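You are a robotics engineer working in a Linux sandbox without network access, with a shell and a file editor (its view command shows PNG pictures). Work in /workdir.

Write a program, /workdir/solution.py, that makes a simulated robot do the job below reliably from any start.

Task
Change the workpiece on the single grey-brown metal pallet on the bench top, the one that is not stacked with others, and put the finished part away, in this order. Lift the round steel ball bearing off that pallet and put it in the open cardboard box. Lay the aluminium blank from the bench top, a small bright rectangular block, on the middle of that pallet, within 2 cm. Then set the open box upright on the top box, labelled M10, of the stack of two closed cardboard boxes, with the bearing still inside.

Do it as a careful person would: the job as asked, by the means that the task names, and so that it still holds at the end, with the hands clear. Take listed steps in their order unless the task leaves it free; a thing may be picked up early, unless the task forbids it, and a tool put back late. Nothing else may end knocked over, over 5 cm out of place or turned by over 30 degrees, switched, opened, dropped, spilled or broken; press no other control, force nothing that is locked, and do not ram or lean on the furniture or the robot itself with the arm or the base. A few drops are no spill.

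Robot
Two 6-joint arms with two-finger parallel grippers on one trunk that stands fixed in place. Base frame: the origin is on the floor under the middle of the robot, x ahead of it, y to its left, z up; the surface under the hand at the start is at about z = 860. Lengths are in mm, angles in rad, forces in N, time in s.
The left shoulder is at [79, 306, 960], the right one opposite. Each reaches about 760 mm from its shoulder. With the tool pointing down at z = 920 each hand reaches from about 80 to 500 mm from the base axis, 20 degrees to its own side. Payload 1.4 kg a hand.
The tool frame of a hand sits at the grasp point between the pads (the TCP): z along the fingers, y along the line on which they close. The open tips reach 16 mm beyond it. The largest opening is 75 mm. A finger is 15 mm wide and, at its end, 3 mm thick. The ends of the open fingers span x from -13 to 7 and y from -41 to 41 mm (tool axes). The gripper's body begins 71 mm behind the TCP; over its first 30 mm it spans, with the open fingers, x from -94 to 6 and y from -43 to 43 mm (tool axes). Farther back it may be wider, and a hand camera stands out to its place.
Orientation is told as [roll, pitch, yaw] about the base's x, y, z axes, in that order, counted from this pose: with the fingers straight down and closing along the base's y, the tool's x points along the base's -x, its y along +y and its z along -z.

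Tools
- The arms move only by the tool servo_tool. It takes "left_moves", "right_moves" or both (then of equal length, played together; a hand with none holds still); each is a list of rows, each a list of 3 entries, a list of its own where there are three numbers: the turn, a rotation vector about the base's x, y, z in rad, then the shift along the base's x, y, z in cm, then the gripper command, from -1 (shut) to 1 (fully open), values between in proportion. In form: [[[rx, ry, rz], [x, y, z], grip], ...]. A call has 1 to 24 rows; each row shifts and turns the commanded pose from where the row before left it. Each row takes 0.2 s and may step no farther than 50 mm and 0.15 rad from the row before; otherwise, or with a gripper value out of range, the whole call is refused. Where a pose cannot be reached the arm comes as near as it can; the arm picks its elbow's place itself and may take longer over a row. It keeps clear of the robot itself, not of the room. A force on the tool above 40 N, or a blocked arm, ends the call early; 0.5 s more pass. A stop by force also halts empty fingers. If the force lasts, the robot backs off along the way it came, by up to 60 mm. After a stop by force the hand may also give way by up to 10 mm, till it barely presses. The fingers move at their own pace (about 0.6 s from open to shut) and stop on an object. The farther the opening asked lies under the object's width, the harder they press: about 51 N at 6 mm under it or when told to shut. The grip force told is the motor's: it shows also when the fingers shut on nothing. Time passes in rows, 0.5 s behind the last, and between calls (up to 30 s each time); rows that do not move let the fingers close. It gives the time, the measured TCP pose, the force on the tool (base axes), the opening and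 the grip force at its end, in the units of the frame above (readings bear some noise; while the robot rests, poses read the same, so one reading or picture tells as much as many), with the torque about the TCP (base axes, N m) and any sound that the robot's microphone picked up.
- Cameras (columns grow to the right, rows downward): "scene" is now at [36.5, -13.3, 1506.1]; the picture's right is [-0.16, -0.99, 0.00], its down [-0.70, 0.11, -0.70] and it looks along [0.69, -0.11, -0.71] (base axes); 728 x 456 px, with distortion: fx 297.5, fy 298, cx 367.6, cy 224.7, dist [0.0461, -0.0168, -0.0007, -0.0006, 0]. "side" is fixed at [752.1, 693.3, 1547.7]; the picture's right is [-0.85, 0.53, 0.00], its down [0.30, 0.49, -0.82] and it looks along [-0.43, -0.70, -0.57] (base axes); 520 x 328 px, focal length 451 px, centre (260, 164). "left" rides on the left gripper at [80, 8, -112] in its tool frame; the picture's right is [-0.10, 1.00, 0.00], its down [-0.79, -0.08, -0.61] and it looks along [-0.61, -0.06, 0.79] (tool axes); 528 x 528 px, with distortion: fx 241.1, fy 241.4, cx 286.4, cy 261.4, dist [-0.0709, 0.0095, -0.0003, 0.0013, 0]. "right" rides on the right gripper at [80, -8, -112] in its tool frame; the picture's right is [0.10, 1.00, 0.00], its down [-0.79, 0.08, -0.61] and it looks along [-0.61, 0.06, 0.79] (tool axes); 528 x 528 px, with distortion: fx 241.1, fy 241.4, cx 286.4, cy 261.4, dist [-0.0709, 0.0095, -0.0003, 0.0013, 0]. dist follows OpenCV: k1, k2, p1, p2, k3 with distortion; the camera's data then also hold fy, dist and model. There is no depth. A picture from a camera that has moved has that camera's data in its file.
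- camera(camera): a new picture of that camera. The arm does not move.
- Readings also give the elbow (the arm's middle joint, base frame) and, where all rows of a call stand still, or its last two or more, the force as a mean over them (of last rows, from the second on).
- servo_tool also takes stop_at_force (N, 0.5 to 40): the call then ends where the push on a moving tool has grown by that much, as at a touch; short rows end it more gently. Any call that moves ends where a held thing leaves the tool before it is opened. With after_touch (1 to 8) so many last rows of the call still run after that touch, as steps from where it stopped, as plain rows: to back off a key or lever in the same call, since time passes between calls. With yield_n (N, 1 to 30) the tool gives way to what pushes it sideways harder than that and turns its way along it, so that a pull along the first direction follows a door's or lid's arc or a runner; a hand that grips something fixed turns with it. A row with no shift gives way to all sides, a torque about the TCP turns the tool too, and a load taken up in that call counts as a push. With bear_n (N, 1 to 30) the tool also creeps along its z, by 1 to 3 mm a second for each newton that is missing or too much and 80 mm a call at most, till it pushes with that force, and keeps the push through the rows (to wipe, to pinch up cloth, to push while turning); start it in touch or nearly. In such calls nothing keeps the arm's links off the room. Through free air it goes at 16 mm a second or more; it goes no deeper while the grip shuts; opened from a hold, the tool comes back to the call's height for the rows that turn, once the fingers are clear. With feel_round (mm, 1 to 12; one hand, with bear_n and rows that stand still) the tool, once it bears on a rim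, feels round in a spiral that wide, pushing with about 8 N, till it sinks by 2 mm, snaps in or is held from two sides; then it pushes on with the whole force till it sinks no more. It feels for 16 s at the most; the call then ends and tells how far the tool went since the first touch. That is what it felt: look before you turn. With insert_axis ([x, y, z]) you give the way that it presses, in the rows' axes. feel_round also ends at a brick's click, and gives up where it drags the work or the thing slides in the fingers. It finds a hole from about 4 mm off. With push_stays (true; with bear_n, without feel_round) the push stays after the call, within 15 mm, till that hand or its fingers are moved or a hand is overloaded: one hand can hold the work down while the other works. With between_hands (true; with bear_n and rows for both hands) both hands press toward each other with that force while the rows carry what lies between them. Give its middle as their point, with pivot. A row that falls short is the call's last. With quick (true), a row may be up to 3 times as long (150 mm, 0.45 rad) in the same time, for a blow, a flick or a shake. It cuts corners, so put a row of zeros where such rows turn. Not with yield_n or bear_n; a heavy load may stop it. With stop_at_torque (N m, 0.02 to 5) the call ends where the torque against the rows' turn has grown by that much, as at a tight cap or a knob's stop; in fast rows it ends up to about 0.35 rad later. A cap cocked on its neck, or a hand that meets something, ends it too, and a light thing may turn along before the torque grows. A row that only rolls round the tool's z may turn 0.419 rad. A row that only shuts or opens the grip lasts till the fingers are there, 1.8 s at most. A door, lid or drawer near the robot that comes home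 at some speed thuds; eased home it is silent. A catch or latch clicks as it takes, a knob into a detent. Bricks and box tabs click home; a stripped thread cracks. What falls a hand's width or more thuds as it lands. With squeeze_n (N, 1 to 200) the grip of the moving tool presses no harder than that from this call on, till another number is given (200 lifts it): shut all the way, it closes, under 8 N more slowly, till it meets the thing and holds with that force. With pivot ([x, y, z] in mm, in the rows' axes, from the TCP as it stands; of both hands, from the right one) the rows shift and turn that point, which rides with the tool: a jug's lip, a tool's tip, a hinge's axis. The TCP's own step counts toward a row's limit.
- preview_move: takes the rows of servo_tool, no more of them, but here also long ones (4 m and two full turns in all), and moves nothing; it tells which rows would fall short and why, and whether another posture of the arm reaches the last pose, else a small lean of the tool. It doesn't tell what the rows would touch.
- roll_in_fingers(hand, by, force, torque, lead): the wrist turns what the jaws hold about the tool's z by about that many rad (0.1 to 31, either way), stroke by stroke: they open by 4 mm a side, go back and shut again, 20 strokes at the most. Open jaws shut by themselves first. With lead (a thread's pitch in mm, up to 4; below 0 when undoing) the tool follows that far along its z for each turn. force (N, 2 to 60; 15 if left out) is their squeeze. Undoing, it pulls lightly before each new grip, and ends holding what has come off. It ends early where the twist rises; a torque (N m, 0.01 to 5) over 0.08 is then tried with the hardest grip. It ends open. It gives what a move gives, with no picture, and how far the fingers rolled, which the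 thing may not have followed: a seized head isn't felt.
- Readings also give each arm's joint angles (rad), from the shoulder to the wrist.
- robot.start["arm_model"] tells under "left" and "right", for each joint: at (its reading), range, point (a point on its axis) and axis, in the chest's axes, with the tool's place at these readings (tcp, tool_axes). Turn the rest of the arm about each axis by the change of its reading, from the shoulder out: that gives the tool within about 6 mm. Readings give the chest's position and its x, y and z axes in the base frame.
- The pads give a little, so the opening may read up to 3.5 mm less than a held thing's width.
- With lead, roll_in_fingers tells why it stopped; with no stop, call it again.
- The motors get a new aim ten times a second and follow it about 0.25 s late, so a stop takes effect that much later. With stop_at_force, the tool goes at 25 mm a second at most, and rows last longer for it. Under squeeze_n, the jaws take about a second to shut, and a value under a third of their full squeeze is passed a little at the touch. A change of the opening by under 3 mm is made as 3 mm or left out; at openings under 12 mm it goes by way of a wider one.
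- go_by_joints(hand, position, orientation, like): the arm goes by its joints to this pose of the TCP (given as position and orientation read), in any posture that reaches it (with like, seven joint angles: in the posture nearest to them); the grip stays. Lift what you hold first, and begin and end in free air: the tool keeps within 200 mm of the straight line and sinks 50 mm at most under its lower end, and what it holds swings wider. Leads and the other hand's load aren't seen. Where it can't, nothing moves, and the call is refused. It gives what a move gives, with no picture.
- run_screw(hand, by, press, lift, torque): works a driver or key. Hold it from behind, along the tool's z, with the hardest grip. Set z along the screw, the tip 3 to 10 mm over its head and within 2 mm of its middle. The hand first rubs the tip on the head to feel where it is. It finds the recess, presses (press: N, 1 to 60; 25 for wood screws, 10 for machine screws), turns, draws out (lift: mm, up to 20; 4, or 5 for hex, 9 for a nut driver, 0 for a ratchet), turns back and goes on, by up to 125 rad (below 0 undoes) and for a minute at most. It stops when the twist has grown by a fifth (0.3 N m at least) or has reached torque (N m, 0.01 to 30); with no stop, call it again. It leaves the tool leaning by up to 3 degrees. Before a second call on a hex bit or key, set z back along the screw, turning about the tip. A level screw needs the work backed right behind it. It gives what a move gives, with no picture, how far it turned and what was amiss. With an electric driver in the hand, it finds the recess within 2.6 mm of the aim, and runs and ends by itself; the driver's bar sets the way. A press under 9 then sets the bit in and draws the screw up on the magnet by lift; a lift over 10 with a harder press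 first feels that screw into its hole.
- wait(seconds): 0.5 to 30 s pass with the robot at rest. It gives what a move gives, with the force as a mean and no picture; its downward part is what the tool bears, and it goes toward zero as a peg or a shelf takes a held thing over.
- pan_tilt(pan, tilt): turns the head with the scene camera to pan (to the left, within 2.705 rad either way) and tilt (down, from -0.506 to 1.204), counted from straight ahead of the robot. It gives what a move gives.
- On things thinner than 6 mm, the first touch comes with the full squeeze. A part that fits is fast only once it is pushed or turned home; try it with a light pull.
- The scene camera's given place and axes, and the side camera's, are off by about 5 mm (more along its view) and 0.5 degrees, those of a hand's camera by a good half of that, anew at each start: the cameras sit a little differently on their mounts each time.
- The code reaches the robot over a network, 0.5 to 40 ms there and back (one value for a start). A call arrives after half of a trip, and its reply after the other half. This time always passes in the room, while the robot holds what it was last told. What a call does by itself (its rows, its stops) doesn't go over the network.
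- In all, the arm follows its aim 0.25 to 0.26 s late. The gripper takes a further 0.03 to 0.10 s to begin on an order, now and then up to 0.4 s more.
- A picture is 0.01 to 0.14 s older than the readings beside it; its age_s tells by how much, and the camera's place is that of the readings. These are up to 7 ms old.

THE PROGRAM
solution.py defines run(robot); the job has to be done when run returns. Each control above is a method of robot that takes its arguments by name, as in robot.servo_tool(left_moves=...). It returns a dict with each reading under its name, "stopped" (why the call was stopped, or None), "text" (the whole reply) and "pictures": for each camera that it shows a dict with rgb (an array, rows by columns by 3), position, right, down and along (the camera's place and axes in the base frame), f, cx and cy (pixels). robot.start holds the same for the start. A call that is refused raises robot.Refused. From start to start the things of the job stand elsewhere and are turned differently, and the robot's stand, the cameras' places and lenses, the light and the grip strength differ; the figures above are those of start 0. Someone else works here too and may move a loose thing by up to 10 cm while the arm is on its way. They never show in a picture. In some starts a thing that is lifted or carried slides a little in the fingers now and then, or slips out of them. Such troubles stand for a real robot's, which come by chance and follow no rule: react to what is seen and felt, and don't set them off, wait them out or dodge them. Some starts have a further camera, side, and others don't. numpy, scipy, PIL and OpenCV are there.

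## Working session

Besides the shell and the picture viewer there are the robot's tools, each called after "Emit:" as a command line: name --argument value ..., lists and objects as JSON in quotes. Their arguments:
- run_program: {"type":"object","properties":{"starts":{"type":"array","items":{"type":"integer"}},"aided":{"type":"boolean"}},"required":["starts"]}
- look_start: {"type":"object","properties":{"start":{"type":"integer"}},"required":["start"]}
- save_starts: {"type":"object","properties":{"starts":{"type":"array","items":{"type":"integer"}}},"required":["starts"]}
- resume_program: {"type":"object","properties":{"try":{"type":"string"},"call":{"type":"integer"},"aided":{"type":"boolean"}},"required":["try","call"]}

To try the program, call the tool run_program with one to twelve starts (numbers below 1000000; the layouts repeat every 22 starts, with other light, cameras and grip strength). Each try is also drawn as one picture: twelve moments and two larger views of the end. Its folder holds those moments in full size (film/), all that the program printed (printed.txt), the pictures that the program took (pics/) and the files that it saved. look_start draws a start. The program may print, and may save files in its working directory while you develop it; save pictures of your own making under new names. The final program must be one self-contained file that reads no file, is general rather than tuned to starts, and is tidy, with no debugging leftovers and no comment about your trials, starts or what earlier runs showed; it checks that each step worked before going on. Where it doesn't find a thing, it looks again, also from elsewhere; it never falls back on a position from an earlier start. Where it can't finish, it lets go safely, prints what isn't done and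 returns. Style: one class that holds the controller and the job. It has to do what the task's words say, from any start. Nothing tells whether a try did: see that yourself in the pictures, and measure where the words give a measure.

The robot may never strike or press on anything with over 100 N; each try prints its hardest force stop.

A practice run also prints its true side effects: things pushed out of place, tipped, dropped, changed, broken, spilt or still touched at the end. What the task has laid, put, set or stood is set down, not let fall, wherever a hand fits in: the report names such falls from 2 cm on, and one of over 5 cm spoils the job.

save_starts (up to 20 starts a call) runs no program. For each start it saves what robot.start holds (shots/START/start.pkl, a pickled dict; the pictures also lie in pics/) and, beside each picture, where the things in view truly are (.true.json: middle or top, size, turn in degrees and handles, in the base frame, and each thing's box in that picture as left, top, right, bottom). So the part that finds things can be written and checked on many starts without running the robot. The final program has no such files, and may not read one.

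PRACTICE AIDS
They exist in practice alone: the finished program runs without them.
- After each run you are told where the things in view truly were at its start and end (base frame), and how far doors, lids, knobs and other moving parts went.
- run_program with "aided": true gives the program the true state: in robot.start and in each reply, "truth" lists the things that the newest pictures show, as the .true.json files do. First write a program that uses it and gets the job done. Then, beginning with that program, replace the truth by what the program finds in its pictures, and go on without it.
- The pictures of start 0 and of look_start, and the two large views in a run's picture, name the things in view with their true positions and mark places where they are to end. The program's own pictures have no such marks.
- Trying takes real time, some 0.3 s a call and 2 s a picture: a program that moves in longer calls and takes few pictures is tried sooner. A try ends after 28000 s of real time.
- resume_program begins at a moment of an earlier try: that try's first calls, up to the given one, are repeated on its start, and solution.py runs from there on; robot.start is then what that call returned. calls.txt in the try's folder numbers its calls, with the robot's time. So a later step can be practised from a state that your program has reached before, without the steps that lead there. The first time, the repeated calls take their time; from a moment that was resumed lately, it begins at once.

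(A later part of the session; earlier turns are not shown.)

```bash
cd /workdir/dev; cat p3_plan.py
```

```text
    # ------------------------------------------------------------------ planning

    def joint_margin(self, hand, tools):
        """How far the joints stay from their limits and the arm from full stretch."""
        joints = self.joints_for(hand, tools) - self.errors[hand + " joints"]
        return np.minimum((joints - JOINT_LOW) * JOINT_WEIGHT, JOINT_HIGH - joints).min(-1)

    def clearance(self, hand, tools, opening, things, floor=None):
        """The least distance of hand and arm from the things; the fingers may come down on floor."""
        points = outward(tools, hand_points(opening))
        if floor is not None:
            points[..., 2] = np.maximum(points[..., 2], floor + 18)
        middles, radii = self.arm_balls(hand, tools)
        points = np.concatenate([points, middles], -2)
        nearest = points[..., 2] - BENCH
        for name, frame in things.items():
            nearest = np.minimum(nearest, distance_to(name, frame, points))
        return (nearest - np.r_[np.zeros(points.shape[-2] - len(radii)), radii]).min(-1)

    def easiest(self, hand, options, cost, opening, things, floor=None):
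        """Of options, each a run of tool poses, the best one's number and its ease (1 is ample, 0 none)."""
        ease = np.minimum(self.joint_margin(hand, options).min(1) / 0.18, 1)
        order = np.argsort(cost - ease)
        order = order[ease[order] > 0]
        best, best_ease, best_worth = None, -1.0, -np.inf
        for first in range(0, min(len(order), 240), 16):
            batch = order[first:first + 16]
            if ease[batch[0]] - cost[batch[0]] <= best_worth:
                break
            room = self.clearance(hand, options[batch], opening, things, floor).min(1)
            for number, value in zip(batch, np.minimum(ease[batch], (room - 3) / 14)):
                if value > 0 and value - cost[number] > best_worth:
                    best, best_ease, best_worth = number, value, value - cost[number]
        return best, best_ease

    @staticmethod
    def without(things, *names):
        return {name: frame for name, frame in things.items() if name not in names}

    def plan_pick(self, hand, name, things, tilt_wanted):
        """How to take the bearing or the blank with the fingertips: a pose above it and one at it."""
        thing = things[name]
        headings = np.arange(0, 360, 10) * DEG if name == "bearing" else yaw_of(thing) + np.arange(4) * np.pi / 2
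        heading, tilt, lean = combinations(headings, np.arange(0, 46, 4) * DEG, np.array([0, 8, 16]) * DEG)
        axes = tool_axes(heading, tilt)
        place = thing[:3, 3] - axes @ PINCH
        place[:, 2] = thing[2, 3] + TIP_GAP[name] - (axes @ TIP)[:, 2]
        at = pose(place, axes)
        above = backed_off(at, 70.0, 70 * lean, lean)
        lengthwise = (name == "blank") & (np.abs(np.sin(heading - yaw_of(thing))) > 0.5)
        cost = (0.9 * np.abs(tilt - tilt_wanted) + 0.3 * lean + 0.45 * lengthwise
                + 0.08 * np.abs(inverse(hand, at)[:, 5]))
        best = SimpleNamespace(ease=-1.0, worth=-np.inf)
        for wide in set(lengthwise):
            chosen = np.flatnonzero(lengthwise == wide)
            width = SIZES[name][0 if wide else 1]
            opening = min(width + 24, FULL_OPENING)
            options = np.stack([above, backed_off(at, 35.0, 35 * lean, lean / 2), at], 1)[chosen]
            number, ease = self.easiest(hand, options, cost[chosen], opening, self.without(things, name), thing[2, 3])
            if number is not None and ease - cost[chosen[number]] > best.worth:
                k = chosen[number]
                best = SimpleNamespace(above=above[k], at=at[k], width=width, opening=opening, tilt=tilt[k],
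                                       ease=ease, worth=ease - cost[k])
        return best

    def plan_lay(self, hand, name, things, spots, spot_cost, rise, grip=None):
        """How to lay a small thing on one of the spots; grip is its pose in the tool, if held already."""
        tilts = np.arange(0, 42, 4) * DEG
        if grip is not None:
            level = np.arctan2(-grip[0, 2], -grip[2, 2])
            tilts = level + np.arange(-24, 25, 4) * DEG
            tilts = tilts[tilts > -10 * DEG]
        toward = spots[0] - arm_base(hand)
        headings = np.arctan2(toward[1], toward[0]) + np.arange(-96, 97, 8) * DEG
        spot, heading, tilt, lean = combinations(np.arange(len(spots)), headings, tilts, np.array([0, 8, 16]) * DEG)
        axes = tool_axes(heading, tilt)
        middle, lowest = PINCH, TIP[None]
        if grip is not None:
            middle = outward(grip, [(0, 0, SIZES[name][2] / 2)])[0]
            lowest = np.r_[lowest, outward(grip, BODIES[name])]
        place = spots[spot] - axes @ middle
        place[:, 2] = spots[spot, 2] - (axes @ lowest.T)[:, 2].min(1)
        at = pose(place, axes)
        above = backed_off(at, rise, 0.0, lean)
        cost = spot_cost[spot] + 0.3 * lean + 0.08 * np.abs(inverse(hand, at)[:, 5])
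        cost += 0.4 * np.abs(tilt - 22 * DEG) if grip is None else 1.5 * np.abs(tilt - level)
        options = np.stack([above, backed_off(at, rise / 2, 0.0, lean / 2), at], 1)
        k, ease = self.easiest(hand, options, cost, SIZES[name][1] + 10, self.without(things, name), spots[0, 2])
        if k is None:
            return SimpleNamespace(ease=-1.0)
        return SimpleNamespace(above=above[k], at=at[k], tilt=tilt[k], ease=ease)

    def plan_into_box(self, hand, things, grip=None):
        x, y = combinations(np.arange(-36, 37, 12), np.arange(-24, 25, 12))
        spots = outward(things["box"], np.c_[x, y, np.full(len(x), WALL)])
        return self.plan_lay(hand, "bearing", things, spots, np.hypot(x, y) / 200, SIZES["box"][2] + 18.0, grip)

    def plan_onto_pallet(self, hand, things, grip=None):
        spots = outward(things["pallet"], [(0, 0, SIZES["pallet"][2])])
        return self.plan_lay(hand, "blank", self.without(things, "bearing"), spots, np.zeros(1), 35.0, grip)

    def plan_aside(self, hand, things, grip=None):
        """How to lay the blank on bare bench top within easy reach, away from the gap between pallet and stack."""
        x, y = combinations(np.arange(300, 701, 20), np.arange(-600, 201, 20))
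        spots = np.c_[x, y, np.full(len(x), BENCH)]
        from_gap = np.linalg.norm(spots - (things["pallet"] + things["lower box"])[:3, 3] / 2, axis=1)
        free = (self.bench_margin(spots) > 50) & (from_gap > 280)
        for name, frame in self.without(things, "blank").items():
            free &= distance_to(name, frame, spots) > 70
        stretch = np.maximum(np.linalg.norm((spots - arm_base(hand))[:, :2], axis=1) - 470, 0)
        cost = (np.linalg.norm(spots - things["blank"][:3, 3], axis=1) / 500 + stretch / 100)[free]
        nearest = np.argsort(cost)[:8]
        if not len(nearest):
            return SimpleNamespace(ease=-1.0)
        return self.plan_lay(hand, "blank", things, spots[free][nearest], cost[nearest], 60.0, grip)

    def plan_topple(self, hand, things):
        """Tool poses by which the shut fingertips come down behind the tipped bearing and push it over."""
        thing = things["bearing"]
        middle = outward(thing, [(0, 0, SIZES["bearing"][2] / 2)])[0]
        middle[2] = foot_of("bearing", thing) + PUSH_HEIGHT
        facing = unit(thing[:3, 2] * (1, 1, 0)) * np.copysign(1, thing[2, 2])
        sides = (1, -1) if tilt_of(thing) > 75 * DEG else (1,)
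        side, heading, tilt = combinations(sides, np.arange(-90, 136, 15) * DEG, np.arange(0, 41, 8) * DEG)
        axes = tool_axes(heading, tilt)
        pushes = [pose(middle + along * side[:, None] * facing - axes @ TIP, axes) for along in np.linspace(-48, 20, 9)]
        options = np.stack([raised(pushes[0], 50.0), *pushes, raised(pushes[-1], 50.0)], 1)
        cost = 0.5 * np.abs(tilt - 16 * DEG) + 0.15 * np.abs(inverse(hand, pushes[0])[:, 5])
        k, ease = self.easiest(hand, options, cost, 0.0, self.without(things, "bearing"), middle[2] - 7)
        return SimpleNamespace(way=None if k is None else options[k, [0, 1, -2, -1]], ease=ease)

    def plan_bearing(self, things):
        """The way the right hand takes the bearing into the box, or first pushes it flat."""
        drop = self.plan_into_box("right", things)
        if drop.ease <= 0:
            return drop
        if self.tipped("bearing"):
            plan = self.plan_topple("right", things)
        else:
            plan = self.plan_pick("right", "bearing", things, drop.tilt)
        plan.ease = min(plan.ease, drop.ease)
        return plan

    def plan_blank(self, things, planner=None):
        """The way the right hand takes the blank onto the pallet, or to where another planner lays it."""
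        lay = (planner or self.plan_onto_pallet)("right", things)
        return self.plan_pick("right", "blank", things, lay.tilt) if lay.ease > 0 else lay

    @staticmethod
    def wall_grips(offsets, depths):
        """Tool poses in the box's frame that pinch a wall, leaning along it, and how awkward each is."""
        length, width, height = SIZES["box"]
        quarter, side, offset, depth, tilt = combinations(np.arange(4), (-1, 1), offsets, depths, np.arange(16, 69, 4) * DEG)
        across = np.where(quarter % 2, length, width) / 2 - WALL / 2
        along = np.where(quarter % 2, width, length) / 2
        place = np.einsum("nij,jn->ni", turn(2, quarter * np.pi / 2), [offset * along, side * across, height - depth])
        cost = 0.12 * (quarter % 2) + 0.6 * np.abs(offset) + 0.015 * (GRIP_DEPTH - depth) + 0.4 * np.maximum(tilt - 36 * DEG, 0)
        return pose(place, tool_axes(quarter * np.pi / 2, tilt)), cost

    def plan_grips(self, hand, things, offsets=(0.0,), depths=(GRIP_DEPTH,)):
        """The wall grips with which a hand can take the box where it stands, the best first."""
        grips, cost = self.wall_grips(offsets, depths)
        at = things["box"] @ grips
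        picks = np.stack([backed_off(at, 62.0, 35.0), backed_off(at, 30.0, 15.0), raised(at, 20.0), at], 1)
        ease = np.minimum(self.joint_margin(hand, picks).min(1) / 0.18, 1)
        for k in np.flatnonzero(ease > 0):
            room = self.clearance(hand, picks[k], WALL_OPENING, self.without(things, "bearing")).min()
            ease[k] = min(ease[k], (room - 3) / 14)
        return [SimpleNamespace(hand=hand, grip=grips[k], ease=ease[k], cost=cost[k])
                for k in np.argsort(cost - ease) if ease[k] > 0]

    def plan_box(self, takes, things, goals, goal_cost):
        """By which of these ways to take the box it is best set at one of the goals."""
        best = SimpleNamespace(ease=-1.0, worth=-np.inf)
        for take in takes:
            if take.ease - take.cost > best.worth:
                goal, ease = self.plan_set(take.hand, things, goals, goal_cost, take.grip)
                ease = min(ease, take.ease)
                if goal is not None and ease - take.cost - goal_cost[goal] > best.worth:
                    best = SimpleNamespace(hand=take.hand, grip=take.grip, goal=goals[goal], ease=ease,
                                           worth=ease - take.cost - goal_cost[goal])
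        return best

    def plan_set(self, hand, things, goals, goal_cost, grip):
        """At which of the goals the box, held so, is set down and left most easily."""
        at = goals @ grip
        over = raised(at, CARRY_GAP if goals[0, 2, 3] > BENCH + 20 else 15.0)
        options = np.stack([backed_off(at, 50.0, 45.0), over, at], 1)
        return self.easiest(hand, options, goal_cost, WALL_OPENING, self.without(things, "box", "bearing"))

    @staticmethod
    def stack_goals(things):
        """Poses of the box on the top box; square on it is best."""
        angle = np.arange(0, 360, 7.5) * DEG
        goals = things["top box"] @ pose((0, 0, SIZES["top box"][2]), turn(2, angle))
        return goals, 0.25 * np.abs(np.sin(angle))

    def plan_stacking(self, things):
        return self.plan_box(self.plan_grips("left", things), things, *self.stack_goals(things))

    def free_places(self, things):
        """Poses of the box on bare bench top, well off the other things."""
        x, y, angle = combinations(np.arange(400, 701, 12), np.arange(-150, 201, 12), np.arange(0, 180, 15) * DEG)
        places = pose(np.c_[x, y, np.full(len(x), BENCH)], turn(2, angle))
        x, y = combinations(np.linspace(-0.5, 0.5, 11), np.linspace(-0.5, 0.5, 9))
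        foot = outward(places, np.c_[x * SIZES["box"][0], y * SIZES["box"][1], np.full(len(x), 8.0)])
        free = self.bench_margin(foot).min(1) > 12
        for name, frame in self.without(things, "box", *self.contents()).items():
            level = foot[free] * (1, 1, 0) + (0, 0, frame[2, 3] + 5)
            free[free] = distance_to(name, frame, level).min(1) > 22
        return places[free]

    def ease_of(self, things, steps, floor=0.0):
        """The ease of the hardest of these steps; anything under floor is as good as none."""
        planners = {BEARING_STEP: self.plan_bearing, BLANK_STEP: self.plan_blank, BOX_STEP: self.plan_stacking}
        ease = 1.0
        for step in steps:
            if ease > floor:
                ease = min(ease, planners[step](things).ease)
        return max(ease, 0.0)

    def plan_shift(self, things, steps, at_least):
        """How to move the box to a place on the bench where these steps have at least this ease."""
        places = self.free_places(things)
        takes = {hand: self.plan_grips(hand, things, (0.0, -0.25, -0.45, -0.65), (GRIP_DEPTH, 14.0))[:24] for hand in SIDES}
        right, left = (places[:, :2, 3] - arm_base(hand)[:2] for hand in ("right", "left"))
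        askew = np.abs(np.sin(yaw_of(places) - np.arctan2(left[:, 1], left[:, 0])))
        guess = (np.maximum(np.linalg.norm(right, axis=1) - 535, 0) / 50 + np.maximum(np.linalg.norm(left, axis=1) - 600, 0) / 80
                 + 0.25 * askew + np.linalg.norm(places[:, :3, 3] - things["box"][:3, 3], axis=1) / 600)
        best, best_worth = None, at_least
        for number in range(min(len(places), 60)):
            k = guess.argmin()
            close = np.linalg.norm(places[:, :3, 3] - places[k, :3, 3], axis=1) < 25
            guess[close] += 0.25 * np.cos(yaw_of(places[close]) - yaw_of(places[k])) ** 2
            guess[k] = np.inf
            there = self.ease_of({**things, "box": places[k]}, steps, best_worth)
            if there <= best_worth:
                continue
            goals = places[k] @ pose((0, 0, 0), turn(2, [0, np.pi]))
            swing = 0.1 * (1 - np.cos(yaw_of(goals) - yaw_of(things["box"])))
            for hand in SIDES:
                plan = self.plan_box(takes[hand], things, goals, swing)
                plan.worth = min(there, 0.5 * plan.worth + 0.65, plan.ease + 0.2)
                if plan.ease > 0.1 and plan.worth > best_worth and self.carry_way(hand, things, plan.grip, plan.goal):
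                    best, best_worth = plan, plan.worth
            if best_worth > 0.95 - number / 150:
                break
        return best

    def carry_way(self, hand, things, grip, goal):
        """Tool poses that take the box, upright, from where it is to just over the goal; None if there are none."""
        start, others = things["box"], self.without(things, "box", *self.contents())
        home = unit((arm_base(hand) - start[:3, 3]) * (1, 1, 0))
        aside = np.cross(home, (0, 0, 1))
        best, best_worth = None, 0.0
        for gap in (CARRY_GAP,) if goal[2, 3] > BENCH + 20 else (20.0, 60.0):
            end = raised(goal, gap)
            first = raised(start, max(BENCH + 20 - start[2, 3], 0))
            for share, nearer, across in zip(*combinations((0, 1, 2, 4), (0, 30, 60, 100, 150), (0, -30, 30, -60, 60))):
                via = line(first, end, 5)[share]
                via[:3, 3] += nearer * home + across * aside
                via[2, 3] = max(end[2, 3], first[2, 3])
                overhang = max(70 - self.bench_margin(via[:3, 3]), 0)
                cost = gap / 200 + (nearer + abs(across)) / 1000 + overhang / 200
                if 1 - cost <= best_worth:
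                    continue
                boxes = np.r_[line(first, via, 8), line(via, end, 8)]
                ease = min(self.joint_margin(hand, boxes @ grip).min() / 0.12, 1)
                if ease - cost <= best_worth:
                    continue
                points = outward(boxes, BODIES["box"])
                rooms = np.min([distance_to(name, frame, points).min(1) for name, frame in others.items()], 0)
                rooms = np.minimum(rooms, self.clearance(hand, boxes @ grip, WALL, others))
                ease = min(ease, 1 - self.lack_of_room(boxes, rooms, 28.0) / 30)
                if rooms.min() > min(rooms[0] - 1, 4) and ease - cost > best_worth:
                    best, best_worth = [first @ grip, via @ grip, end @ grip], ease - cost
        return best

    @staticmethod
    def lack_of_room(way, rooms, ample):
        """By how much a way stays nearer to things than ample, though it has left its ends."""
        from_ends = np.linalg.norm(way[:, None, :3, 3] - way[[0, -1], :3, 3], axis=2)
        return (np.minimum((rooms[[0, -1]] + 0.15 * from_ends).min(1), ample) - rooms).max()

    def plan_peer(self, hand, spot, swing, slant):
        """A tool pose from which the hand's camera sees a spot, swung off the arm's line and slanted off the plumb."""
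        toward = spot - arm_base(hand)
        heading = np.arctan2(toward[1], toward[0]) + swing
        distance, tilt, off_axis = combinations(np.arange(220, 401, 30.0), np.arange(16, 49, 4) * DEG, (0, 15 * DEG))
        axes, sight = tool_axes(heading, tilt), tool_axes(heading, tilt + off_axis)[:, :, 2]
        tools = pose(spot - distance[:, None] * sight - axes @ HAND_CAMERA, axes)
        cost = 2 * np.abs(tilt + off_axis - slant) - off_axis
        number, _ = self.easiest(hand, tools[:, None], cost, FULL_OPENING, self.things)
        return LOOKOUTS[hand] if number is None else tools[number]

    def route(self, hand, goal):
        """Tool poses along a way by the joints to the goal that keeps off the things."""
        start = self.true_pose(hand)
        a, b = inverse(hand, start), inverse(hand, goal)
        held = self.held[hand]
        things = self.without(self.things, held.name) if held else self.things
        lifted = [backed_off(line(start, goal, 5)[k], up, back, lean * DEG)
                  for up in (25.0, 60.0, 110.0, 170.0) for k in (0, 1, 2, 3, 4)
                  for back, lean in ((0.0, 0), (30.0, 10), (80.0, 20))]
        vias = np.r_[[(a + b) / 2], inverse(hand, np.array(lifted))[self.joint_margin(hand, np.array(lifted)) > 0.03]]
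        share = np.linspace(0, 1, 12)[:, None]
        ways = forward(hand, np.concatenate([a + share * (vias - a)[:, None],
                                             vias[:, None] + share[1:] * (b - vias)[:, None]], 1))[3]
        lengths = np.linalg.norm(np.diff(ways[..., :3, 3], axis=1), axis=2).sum(1)
        best, best_lack = None, np.inf
        for way in ways[np.argsort(lengths)]:
            rooms = self.clearance(hand, way, self.width(hand), things)
            if held:
                points = outward(way @ held.grip, BODIES[held.name])
                rooms = np.minimum(rooms, self.bench_margin(points).min(1))
                for name, frame in things.items():
                    rooms = np.minimum(rooms, distance_to(name, frame, points).min(1))
            lack = self.lack_of_room(way, rooms, 22.0 if held else 40.0)
            if not held:
                lack = max(lack, self.lack_of_room(way, (way[:, 2, 3] - BENCH) / 2, 65.0) * 2 - 10)
            if lack < best_lack:
                best, best_lack = way, lack
            if lack < 3:
                break
        return list(best[1:-1]) + [goal]
```

```bash
cd /workdir/dev; cat p4_look.py
```

```text
    # ------------------------------------------------------------------ looking

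    def support_of(self, name, frame=None):
        """What a thing rests on, by its known pose or by this one; None if on nothing."""
        frame = self.things.get(name) if frame is None else frame
        if frame is None:
            return None
        for support, height in self.resting_heights(name).items():
            if abs(foot_of(name, frame) - height) < 8:
                if support not in self.things:
                    return support
                local = inward(self.things[support], frame[None, :3, 3])[0]
                if np.all(np.abs(local[:2]) < np.array(SIZES[support][:2]) / 2):
                    return support
        return None

    def resting_heights(self, name):
        """What a thing may rest on, with the height of its foot there."""
        if name == "top box":
            return {"stack": BENCH + SIZES["lower box"][2]}
        supports = {"bearing": ("box", "pallet"), "blank": ("box", "pallet"), "box": ("top box",)}.get(name, ())
        heights = {support: self.things[support][2, 3] + (WALL if support == "box" else SIZES[support][2])
                   for support in supports if support in self.things}
        return {**heights, "bench": BENCH}

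    def confirm(self, view):
        """Fit the known things to a picture; the names of those that it shows where they were expected."""
        eye = self.camera_pose(view)
        names = [name for name in self.things if len(self.visible_edges(view, eye, self.things, [name])[0]) > 4]
        while names:
            found = self.fit(view, names)
            if not found:
                break
            poor = [name for name in names if found.share[name] < GOOD_FIT]
            if not poor:
                self.accept(found)
                return {name for name in names if found.length[name] > 30}
            worst = min(found.share[name] for name in poor)
            names = [name for name in names if name not in poor or found.share[name] > worst + 0.15]
        return set()

    def search(self, view, name, attitudes, area, others):
        """Scored poses of a thing in these attitudes, on whatever it may rest and clear of others, the best first."""
        found = []
        for support, foot in self.resting_heights(name).items():
            region = (self.things[support][:2, 3], (300, 300)) if support in self.things and name != "box" else area
            for axes in attitudes:
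                rest = pose((0, 0, foot - foot_of(name, pose(axes=axes))), axes)
                for score, frame in self.candidates(view, name, rest, region, others):
                    body = outward(frame, BODIES[name])
                    free = all(distance_to(other, place, body).min() > -9 for other, place in others.items())
                    distance = min(np.linalg.norm(frame[:3, 3] - arm_base(hand)) for hand in SIDES)
                    if free and distance < FARTHEST and self.support_of(name, frame) == support:
                        found.append((score, frame))
        return sorted(found, key=lambda entry: -entry[0])[:12]

    def adopt(self, view, name, found):
        """Take a thing to be at the one of the scored poses that fits best; if none fits, nothing changes."""
        things, covariance = dict(self.things), self.covariance.copy()
        best, best_fit, best_worth = None, None, LEAST_WORTH[name]
        for score, frame in found:
            if score + 1 > best_worth:
                self.suppose(name, frame)
                fit = self.fit(view, [name])
                if fit and fit.share[name] > GOOD_FIT and score + fit.share[name] > best_worth:
                    best, best_fit, best_worth = frame, fit, score + fit.share[name]
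        self.things, self.covariance = things, covariance
        if best is not None:
            contents = self.contents() if name == "box" else {}
            self.suppose(name, best)
            self.accept(best_fit)
            for inside, place in contents.items():
                self.suppose(inside, self.things["box"] @ place)
        return best is not None

    def find(self, view, name, seen):
        """Search a picture for a thing; a hand also searches ahead of its fingers for the bearing tipped."""
        others = {other: self.things[other] for other in seen}
        if self.adopt(view, name, self.search(view, name, [np.eye(3)], WORK_AREA, others)):
            return True
        if name != "bearing" or view.camera not in SIDES:
            return False
        tool = self.true_pose(view.camera)
        ahead = tool[:2, 3] + tool[:2, 2] * (BENCH - tool[2, 3]) / tool[2, 2]
        return self.adopt(view, name, self.search(view, name, TIPPED_AXES, (ahead, (400, 400)), others))

    def tipped(self, name):
        return name in self.things and tilt_of(self.things[name]) > TIPPED

    def contents(self):
        """The things in the open box, with their poses in it."""
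        return {name: np.linalg.inv(self.things["box"]) @ frame
                for name, frame in self.things.items() if self.support_of(name) == "box"}

    def find_lower_box(self, view):
        """The lower box lies under the top box, turned as the picture shows best."""
        def share(frame):
            self.suppose("lower box", frame, spin=10 * DEG)
            found = self.fit(view, ["lower box"])
            return found.share["lower box"] if found else 0
        under = raised(self.things["top box"], -SIZES["lower box"][2])
        self.suppose("lower box", max(under @ pose((0, 0, 0), turn(2, np.arange(0, 180, 30) * DEG)), key=share))
        self.confirm(view)

    def allow_slide(self, view, hand):
        """Take the held thing to have slid only where that suits the picture clearly better."""
        covariance = self.covariance.copy()
        firm = self.fit(view, [self.held[hand].name])
        self.slacken(hand, SLIDE)
        loose = self.fit(view, [self.held[hand].name])
        if firm and (not loose or loose.merit < firm.merit + CLEAR_GAIN):
            self.covariance = covariance

    def look(self, camera, *wanted):
        """Refine what is known from a new picture and search it for wanted things; the names of all seen."""
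        view = self.view = self.take_view(camera)
        carried = {held.name: hand for hand, held in self.held.items() if held}
        for name in self.without(self.things, *carried):
            self.loosen(name, np.multiply(RESTLESS, 1 if name in wanted else 0.3))
        for hand in carried.values():
            self.allow_slide(view, hand)
        seen = self.confirm(view)
        for name in wanted:
            if name not in seen and name not in carried and self.find(view, name, seen):
                seen |= {name} | self.confirm(view)
        for name, hand in carried.items():
            if name in seen:
                self.held[hand].grip = np.linalg.inv(self.true_pose(hand)) @ self.things[name]
            else:
                self.carry_along(hand)
        return seen

    def survey(self):
        """Find all things anew with the head; look from elsewhere for what is missing."""
        for name, frame in list(self.things.items()):
            self.suppose(name, frame, 5.0, 2 * DEG)
        missing = [name for name in SIZES if name != "lower box" and not self.tipped(name)]
        for number, (pan, tilt) in enumerate(HEAD_VIEWS):
            self.readings.update(self.robot.pan_tilt(pan=pan, tilt=tilt))
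            missing = self.still_missing("scene", missing)
            if "top box" in self.things and "lower box" not in self.things:
                self.find_lower_box(self.view)
            if not number:
                self.chart_bench(self.view)
            if not missing:
                return
        for hand in ("right", "left"):
            for tool in self.viewpoints(hand):
                self.travel(hand, tool)
                missing = self.still_missing(hand, missing)
                if not missing:
                    break
            self.park(hand)
            if not missing:
                return
        self.things = self.without(self.things, *missing)
        raise Setback("cannot find the " + " or the ".join(missing))

    def viewpoints(self, hand):
        """Tool poses for looks over the bench, into the open box, and from several sides between box and pallet."""
        yield LOOKOUTS[hand]
        if "box" in self.things:
            yield self.plan_peer(hand, raised(self.things["box"], SIZES["box"][2])[:3, 3], 0.0, 0.0)
            if "pallet" in self.things:
                gap = (self.things["box"] + self.things["pallet"])[:3, 3] / 2
                for swing, slant in ((-55, 45), (0, 25), (45, 45)):
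                    yield self.plan_peer(hand, gap, swing * SIDES[hand] * DEG, slant * DEG)

    def still_missing(self, camera, names):
        """Look for these things; those that are neither seen nor known to be hidden by the open box."""
        seen = self.look(camera, *names)
        return [name for name in names
                if name not in seen and self.support_of(name) != "box" and name != self.support_of("box")]

    def chart_bench(self, view):
        """Note for each place how far it is from the bench's edge and from clutter; stains and shadows don't count."""
        top = self.top_view(view, BENCH, WORK_AREA, 4.0)
        slope = np.hypot(*(cv2.Sobel(top.light, cv2.CV_32F, dx, 1 - dx) for dx in (0, 1))) / 8 / top.scale
        known = self.hidden(top.points.reshape(-1, 3) + (0, 0, 1), self.camera_pose(view), self.things)
        from_known = ndimage.distance_transform_edt(~known.reshape(slope.shape)) * top.scale
        odd = (slope > 0.012) | (np.abs(top.warmth - self.bench_tone(view)[1]) > 0.3) | ~top.shown
        patches, count = ndimage.label(odd & (from_known > 12), np.ones((3, 3)))
        clutter = (np.bincount(patches.ravel()) > 30) & (ndimage.maximum(from_known, patches, range(count + 1)) > 55)
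        patches, _ = ndimage.label((patches == 0) | ~clutter[patches])
        top.margin = ndimage.distance_transform_edt(patches == np.bincount(patches[patches > 0]).argmax()) * top.scale
        self.chart = top

    def bench_margin(self, points):
        """How far points lie inside the bare bench top."""
        cells = np.round((points[..., :2] - self.chart.points[0, 0, :2]) / self.chart.scale).astype(int)
        cells = np.clip(cells, 0, np.array(self.chart.margin.shape) - 1)
        return self.chart.margin[cells[..., 0], cells[..., 1]]

    def gauge(self, hand):
        """Learn the errors of an arm and its camera from a look over the bench from high up."""
        for part in ("joints", "drift", "mount"):
            self.forget(f"{hand} {part}", FIRST_SPREAD[part])
        self.travel(hand, LOOKOUTS[hand])
        if not any(len(self.look(hand)) > 2 for _ in range(3)):
            raise Setback(f"the {hand} hand's camera doesn't make out the things")
        self.gauged.add(hand)

    # ------------------------------------------------------------------ moving

    def servo(self, hand, steps):
        """Play steps, each a shift and a turn, with the grip as it was last set."""
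        grip = 2 * self.opening[hand] / FULL_OPENING - 1
        for first in range(0, len(steps), 24):
            part = np.array(steps[first:first + 24])
            rows = [[step[3:].tolist(), (step[:3] / 10).tolist(), grip] for step in part]
            self.readings.update(self.robot.servo_tool(**{hand + "_moves": rows}))
            travelled = np.linalg.norm(part * (1, 1, 1, 150, 150, 150), axis=1).sum()
            self.loosen(hand + " drift", np.multiply(DRIFT, np.sqrt(0.03 + travelled / 200)))
            if self.held[hand]:
                self.carry_along(hand)
            if self.readings["stopped"]:
                raise Setback(f"the {hand} hand was stopped: {self.readings['stopped']}")

    def move(self, hand, way, pace):
        """Take the tool through these poses, by at most pace mm to a row."""
        reads = [self.read_pose(hand)] + [self.reading_for(hand, tool) for tool in way]
        steps = []
        for start, end in zip(reads, reads[1:]):
            step = difference(start, end)
            count = int(max(np.linalg.norm(step[:3]), 300 * np.linalg.norm(step[3:])) / pace) + 1
            steps += [step / count] * count
        self.servo(hand, steps)

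    def settle(self, hand, target, tolerance=2.0):
        """Make up for what the soft joints leave undone."""
        for number in range(4):
            miss = difference(self.true_pose(hand), target)
            off = max(np.linalg.norm(miss[:3]), 90 * np.linalg.norm(miss[3:]))
            if off < tolerance or number == 3:
                break
            self.move(hand, [target], SLOW)
        if off > 14:
            raise Setback(f"the {hand} hand stays {off:.0f} mm off its aim")

    def reach(self, hand, target, tolerance=2.0):
        self.move(hand, [target], SLOW)
        self.settle(hand, target, tolerance)

    def travel(self, hand, goal):
        self.move(hand, self.route(hand, goal), STEADY if self.held[hand] else BRISK)
        self.settle(hand, goal, 6.0)

    def set_opening(self, hand, opening):
        self.opening[hand] = min(opening, FULL_OPENING)
        self.servo(hand, [np.zeros(6)])

    def width(self, hand):
        return self.readings[hand + "_gripper_width"]

    def withdraw(self, hand):
        """Leave the work by the way that was noted on going in."""
        way, self.way_out[hand] = self.way_out[hand], []
        if way:
            self.move(hand, way, SLOW)
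            self.settle(hand, way[-1], 7.0)

    def park(self, hand):
        self.withdraw(hand)
        if np.linalg.norm(difference(self.read_pose(hand), PARKS[hand])[:3]) > 40:
            self.move(hand, self.route(hand, PARKS[hand]), BRISK)

    def lower_till_rest(self, hand, expected, deepest):
        """Sink in small steps till the tool no longer follows; above the expected height, make sure of it."""
        heights = [self.true_pose(hand)[2, 3]]
        while heights[-1] > deepest:
            self.servo(hand, [np.array([0, 0, -3.0, 0, 0, 0])])
            heights.append(self.true_pose(hand)[2, 3])
            steps = 2 if heights[-1] < expected + 5 else 4
            if len(heights) > steps and heights[-1 - steps] - heights[-1] < 1.1 * steps:
                return True
        return False
```

```bash
cd /workdir/dev; cat p5_job.py
```

```text
    # ------------------------------------------------------------------ handling things

    def watch(self, hand, name):
        """Look at a thing with a hand's camera; it has to be about where it was thought to be."""
        before = self.things[name]
        if name not in self.look(hand, name):
            self.gauged.discard(hand)
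            raise Setback(f"the {hand} hand doesn't see the {name}")
        change = difference(before, self.things[name])
        turned = tilt_of(self.things[name]) if name == "bearing" else np.linalg.norm(change[3:])
        if np.linalg.norm(change[:3]) > 22 or turned > 12 * DEG:
            raise Setback(f"the {name} isn't where it was")

    def approach(self, hand, name, stages):
        """Go through tool poses that are meant for a thing as it is known now, and look again at each."""
        stages = np.linalg.inv(self.things[name]) @ np.array(stages)
        self.travel(hand, self.things[name] @ stages[0])
        self.watch(hand, name)
        for number, stage in enumerate(stages):
            self.way_out[hand] = list(self.things[name] @ stages[:number][::-1])
            for _ in range(3):
                if near(self.true_pose(hand), self.things[name] @ stage, 3.5, 2 * DEG):
                    break
                self.reach(hand, self.things[name] @ stage)
                self.watch(hand, name)

    def grasp(self, hand, name, width):
        """Shut the fingers on a thing and note how it sits in them."""
        self.set_opening(hand, 0.0)
        if not max(width - 5, 0.8) < self.width(hand) < width + 4:
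            self.set_opening(hand, width + 25)
            raise Setback(f"the fingers didn't shut on the {name}")
        contents = self.contents() if name == "box" else {}
        self.things = self.without(self.things, *contents)
        self.held[hand] = SimpleNamespace(
            name=name, width=self.width(hand), contents=contents, home=self.things[name],
            grip=np.linalg.inv(self.true_pose(hand)) @ self.things[name])

    def holds(self, hand):
        return self.width(hand) > 0.35 * self.held[hand].width

    def check_hold(self, hand, *wanted):
        """See that the hand still holds its thing, and how; the head helps with the box."""
        name = self.held[hand].name
        seen = self.look(hand)
        if name == "box":
            seen |= self.look("scene", *wanted)
        if not self.holds(hand) or (name == "box" and name not in seen):
            raise Setback(f"the {name} isn't in the hand as it was")

    def release(self, hand):
        """Open the fingers; what they held is taken to rest on what is under it."""
        held, self.held[hand] = self.held[hand], None
        self.set_opening(hand, {"box": WALL_OPENING, "bearing": held.width + 13}.get(held.name, FULL_OPENING))
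        frame = levelled(self.things[held.name])
        for support, foot in self.resting_heights(held.name).items():
            self.suppose(held.name, raised(frame, foot - frame[2, 3]), 5.0, 3 * DEG)
            if self.support_of(held.name) == support:
                break
        for name, place in held.contents.items():
            self.suppose(name, self.things[held.name] @ place, 5.0, 3 * DEG)

    def set_down(self, hand, frame, foot):
        """Bring the held thing to this pose, lower it till it rests at the height foot, let go and withdraw."""
        held = self.held[hand]
        target = frame @ np.linalg.inv(held.grip)
        lowest = np.r_[outward(frame, BODIES[held.name]), outward(target, [TIP])][:, 2].min()
        target = raised(target, foot - lowest)
        self.reach(hand, raised(target, 18.0))
        self.move(hand, [raised(target, 6.0)], SLOW)
        if not self.lower_till_rest(hand, target[2, 3], target[2, 3] - 14):
            raise Setback(f"the {held.name} finds no rest where it should")
        self.release(hand)
        self.fallen.discard(held.name)
        if held.name == "box":
            self.way_out[hand] = [backed_off(target, 25.0, 12.0), backed_off(target, 55.0, 45.0)]
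        self.withdraw(hand)

    def pick(self, name, plan):
        """Take the bearing or the blank with the right hand and lift it clear."""
        if plan.ease <= 0:
            raise Setback(f"the {name} cannot be reached")
        self.set_opening("right", plan.opening)
        self.approach("right", name, line(plan.above, plan.at, 3))
        self.grasp("right", name, plan.width)
        self.withdraw("right")
        self.check_hold("right")

    def topple(self, plan):
        """Push the tipped bearing over; it has to be found anew then."""
        if plan.ease <= 0:
            raise Setback("the tipped bearing cannot be reached")
        above, behind, beyond, clear = plan.way
        self.set_opening("right", 0.0)
        self.travel("right", above)
        self.look("right")
        del self.things["bearing"]
        self.way_out["right"] = [above]
        self.reach("right", behind)
        self.way_out["right"] = [clear]
        self.move("right", [beyond], SLOW)

    def lay(self, onto, planner):
        """Lay what the right hand holds on the bench, on the pallet or in the box, and see that it is there."""
        held, mark = self.held["right"], "box" if onto == "box" else "pallet"
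        for _ in range(3):
            grip = held.grip
            plan = planner("right", self.things, grip)
            if plan.ease <= 0:
                raise Setback(f"the {onto} cannot be reached with the {held.name}")
            spot = np.linalg.inv(self.things[mark]) @ plan.at @ grip
            self.approach("right", mark, [plan.above])
            if near(grip, held.grip, 4.0, 6 * DEG):
                break
        self.way_out["right"] = [self.true_pose("right")]
        self.set_down("right", self.things[mark] @ spot, self.resting_heights(held.name)[onto])
        self.check_rest("right", held.name, onto)

    def check_rest(self, hand, name, support):
        """See that a thing rests on its support; where it isn't seen, it has to be found anew."""
        if name not in self.look(hand, name):
            self.things = self.without(self.things, name)
        if self.support_of(name) != support:
            raise Setback(f"the {name} isn't seen to rest on the {support}")

    def carry_box(self, hand, onto, goal):
        """Carry the held box to the goal, which is given in the frame of what it is to stand on, and set it down."""
        for leg in range(5):
            self.check_hold(hand, *{onto} & set(self.things))
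            frame = self.things.get(onto, np.eye(4)) @ goal
            if leg and near(self.things["box"], raised(frame, 25.0), 15.0, 5 * DEG):
                return self.set_down(hand, frame, frame[2, 3])
            way = self.carry_way(hand, self.things, np.linalg.inv(self.held[hand].grip), frame)
            if not way:
                break
            if way[1][2, 3] > way[0][2, 3] + 60:
                way.pop()
            self.move(hand, way, STEADY)
            self.settle(hand, way[-1], 5.0)
        raise Setback("there is no free way for the box")

    def move_box(self, plan, onto):
        """Take the open box by a wall and set it down upright, on the bench or on the top box."""
        if plan.ease <= 0:
            raise Setback(f"the box cannot be taken to the {onto}")
        hand, contents = plan.hand, self.contents()
        goal = np.linalg.inv(self.things.get(onto, np.eye(4))) @ plan.goal
        at = self.things["box"] @ plan.grip
        self.set_opening(hand, WALL_OPENING)
        self.approach(hand, "box", [backed_off(at, 62.0, 35.0), at])
        self.grasp(hand, "box", WALL)
        self.way_out[hand] = []
        lifted = raised(self.true_pose(hand), 20.0)
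        self.move(hand, [lifted], SLOW)
        self.settle(hand, lifted, 6.0)
        self.carry_box(hand, onto, goal)
        self.check_rest(hand, "box", onto)
        if contents:
            self.things = self.without(self.things, *set(contents) - self.look(hand, *contents))

    def put_back(self, hand):
        """Set the held thing down where it was taken from."""
        held = self.held[hand]
        self.withdraw(hand)
        if held.name == "box":
            return self.carry_box(hand, "bench", held.home)
        self.way_out[hand] = [backed_off(held.home @ np.linalg.inv(held.grip), 70.0, 15.0)]
        self.travel(hand, self.way_out[hand][0])
        self.set_down(hand, held.home, held.home[2, 3])

    def free_hand(self, hand):
        """Put back what the hand still holds, or else let it down where it is, and get clear."""
        if self.held[hand] and self.holds(hand):
            try:
                self.put_back(hand)
            except Setback as setback:
                print("Setback:", setback)
        held = self.held[hand]
        if held:
            if self.holds(hand):
                self.lower_till_rest(hand, BENCH, BENCH)
            held.contents = {}
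            self.release(hand)
            back, lean = combinations((25.0, 0.0, 45.0), (0, 10 * DEG))
            ways = backed_off(self.true_pose(hand), 50.0, back, lean)
            number, _ = self.easiest(hand, ways[:, None], lean, self.width(hand), self.things)
            self.way_out[hand] = [ways[number or 0]]
            if held.name != "box":
                self.fallen.add(held.name)
                del self.things[held.name]
        self.withdraw(hand)

    # ------------------------------------------------------------------ the job

    def open_steps(self):
        """The steps that aren't done, in their order."""
        placed = self.support_of("blank") == "pallet" and "blank" not in self.fallen and np.linalg.norm(
            (self.things["blank"] - self.things["pallet"])[:2, 3]) < 11
        done = {BEARING_STEP: self.support_of("bearing") == "box", BLANK_STEP: placed,
                BOX_STEP: self.support_of("box") == "top box"}
        return [step for step in done if not done[step]]

    def make_room(self, steps):
        """Where the open box stands badly for these steps, move it, or first the blank that is in its way."""
        ease = self.ease_of(self.things, steps)
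        if ease > max(0.75 - 0.25 * self.shifts, 0):
            return False
        shift = self.plan_shift(self.things, steps, ease + 0.1)
        ease = shift.worth if shift else ease
        if ease < 0.7 and BEARING_STEP in steps and self.support_of("blank") == "bench":
            aside = self.plan_blank(self.things, self.plan_aside)
            rest = [step for step in steps if step != BLANK_STEP]
            if aside.ease > 0.3 and self.plan_shift(self.without(self.things, "blank"), rest, ease + 0.15):
                self.pick("blank", aside)
                self.lay("bench", self.plan_aside)
                return True
        if shift:
            self.move_box(shift, "bench")
            self.shifts += 1
        return bool(shift)

    def work(self):
        """Look over the bench and do the next step; True when none is left."""
        self.survey()
        steps = self.open_steps()
        if not steps:
            return True
        for hand in [hand for hand in SIDES if hand not in self.gauged]:
            self.gauge(hand)
            self.park(hand)
        if self.make_room(steps):
            return False
        if steps[0] != BEARING_STEP and "bearing" in self.fallen:
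            # It fell into the box; where the hand fits in, it is taken up and set down properly.
            self.fallen.remove("bearing")
            if not self.tipped("bearing") and self.plan_bearing(self.things).ease > 0.2:
                steps.insert(0, BEARING_STEP)
        if steps[0] == BEARING_STEP and self.tipped("bearing"):
            self.topple(self.plan_bearing(self.things))
        elif steps[0] == BEARING_STEP:
            self.pick("bearing", self.plan_bearing(self.things))
            self.lay("box", self.plan_into_box)
        elif steps[0] == BLANK_STEP:
            self.pick("blank", self.plan_blank(self.things))
            self.lay("pallet", self.plan_onto_pallet)
        else:
            self.move_box(self.plan_stacking(self.things), "top box")
        return False

    def run(self):
        for hand in SIDES:
            tool = self.read_pose(hand)
            self.way_out[hand] = [raised(tool, max(BENCH + 140 - tool[2, 3], 0)), PARKS[hand]]
        for left in reversed(range(ROUNDS)):
            try:
                for hand in SIDES:
                    self.free_hand(hand)
                    self.park(hand)
                if not left or self.work():
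                    break
            except (Setback, self.robot.Refused) as setback:
                print("Setback:", setback)
        steps = self.open_steps()
        print("Not done: " + ", ".join(steps) if steps else "The job is done.")


def run(robot):
    PalletChange(robot).run()
```

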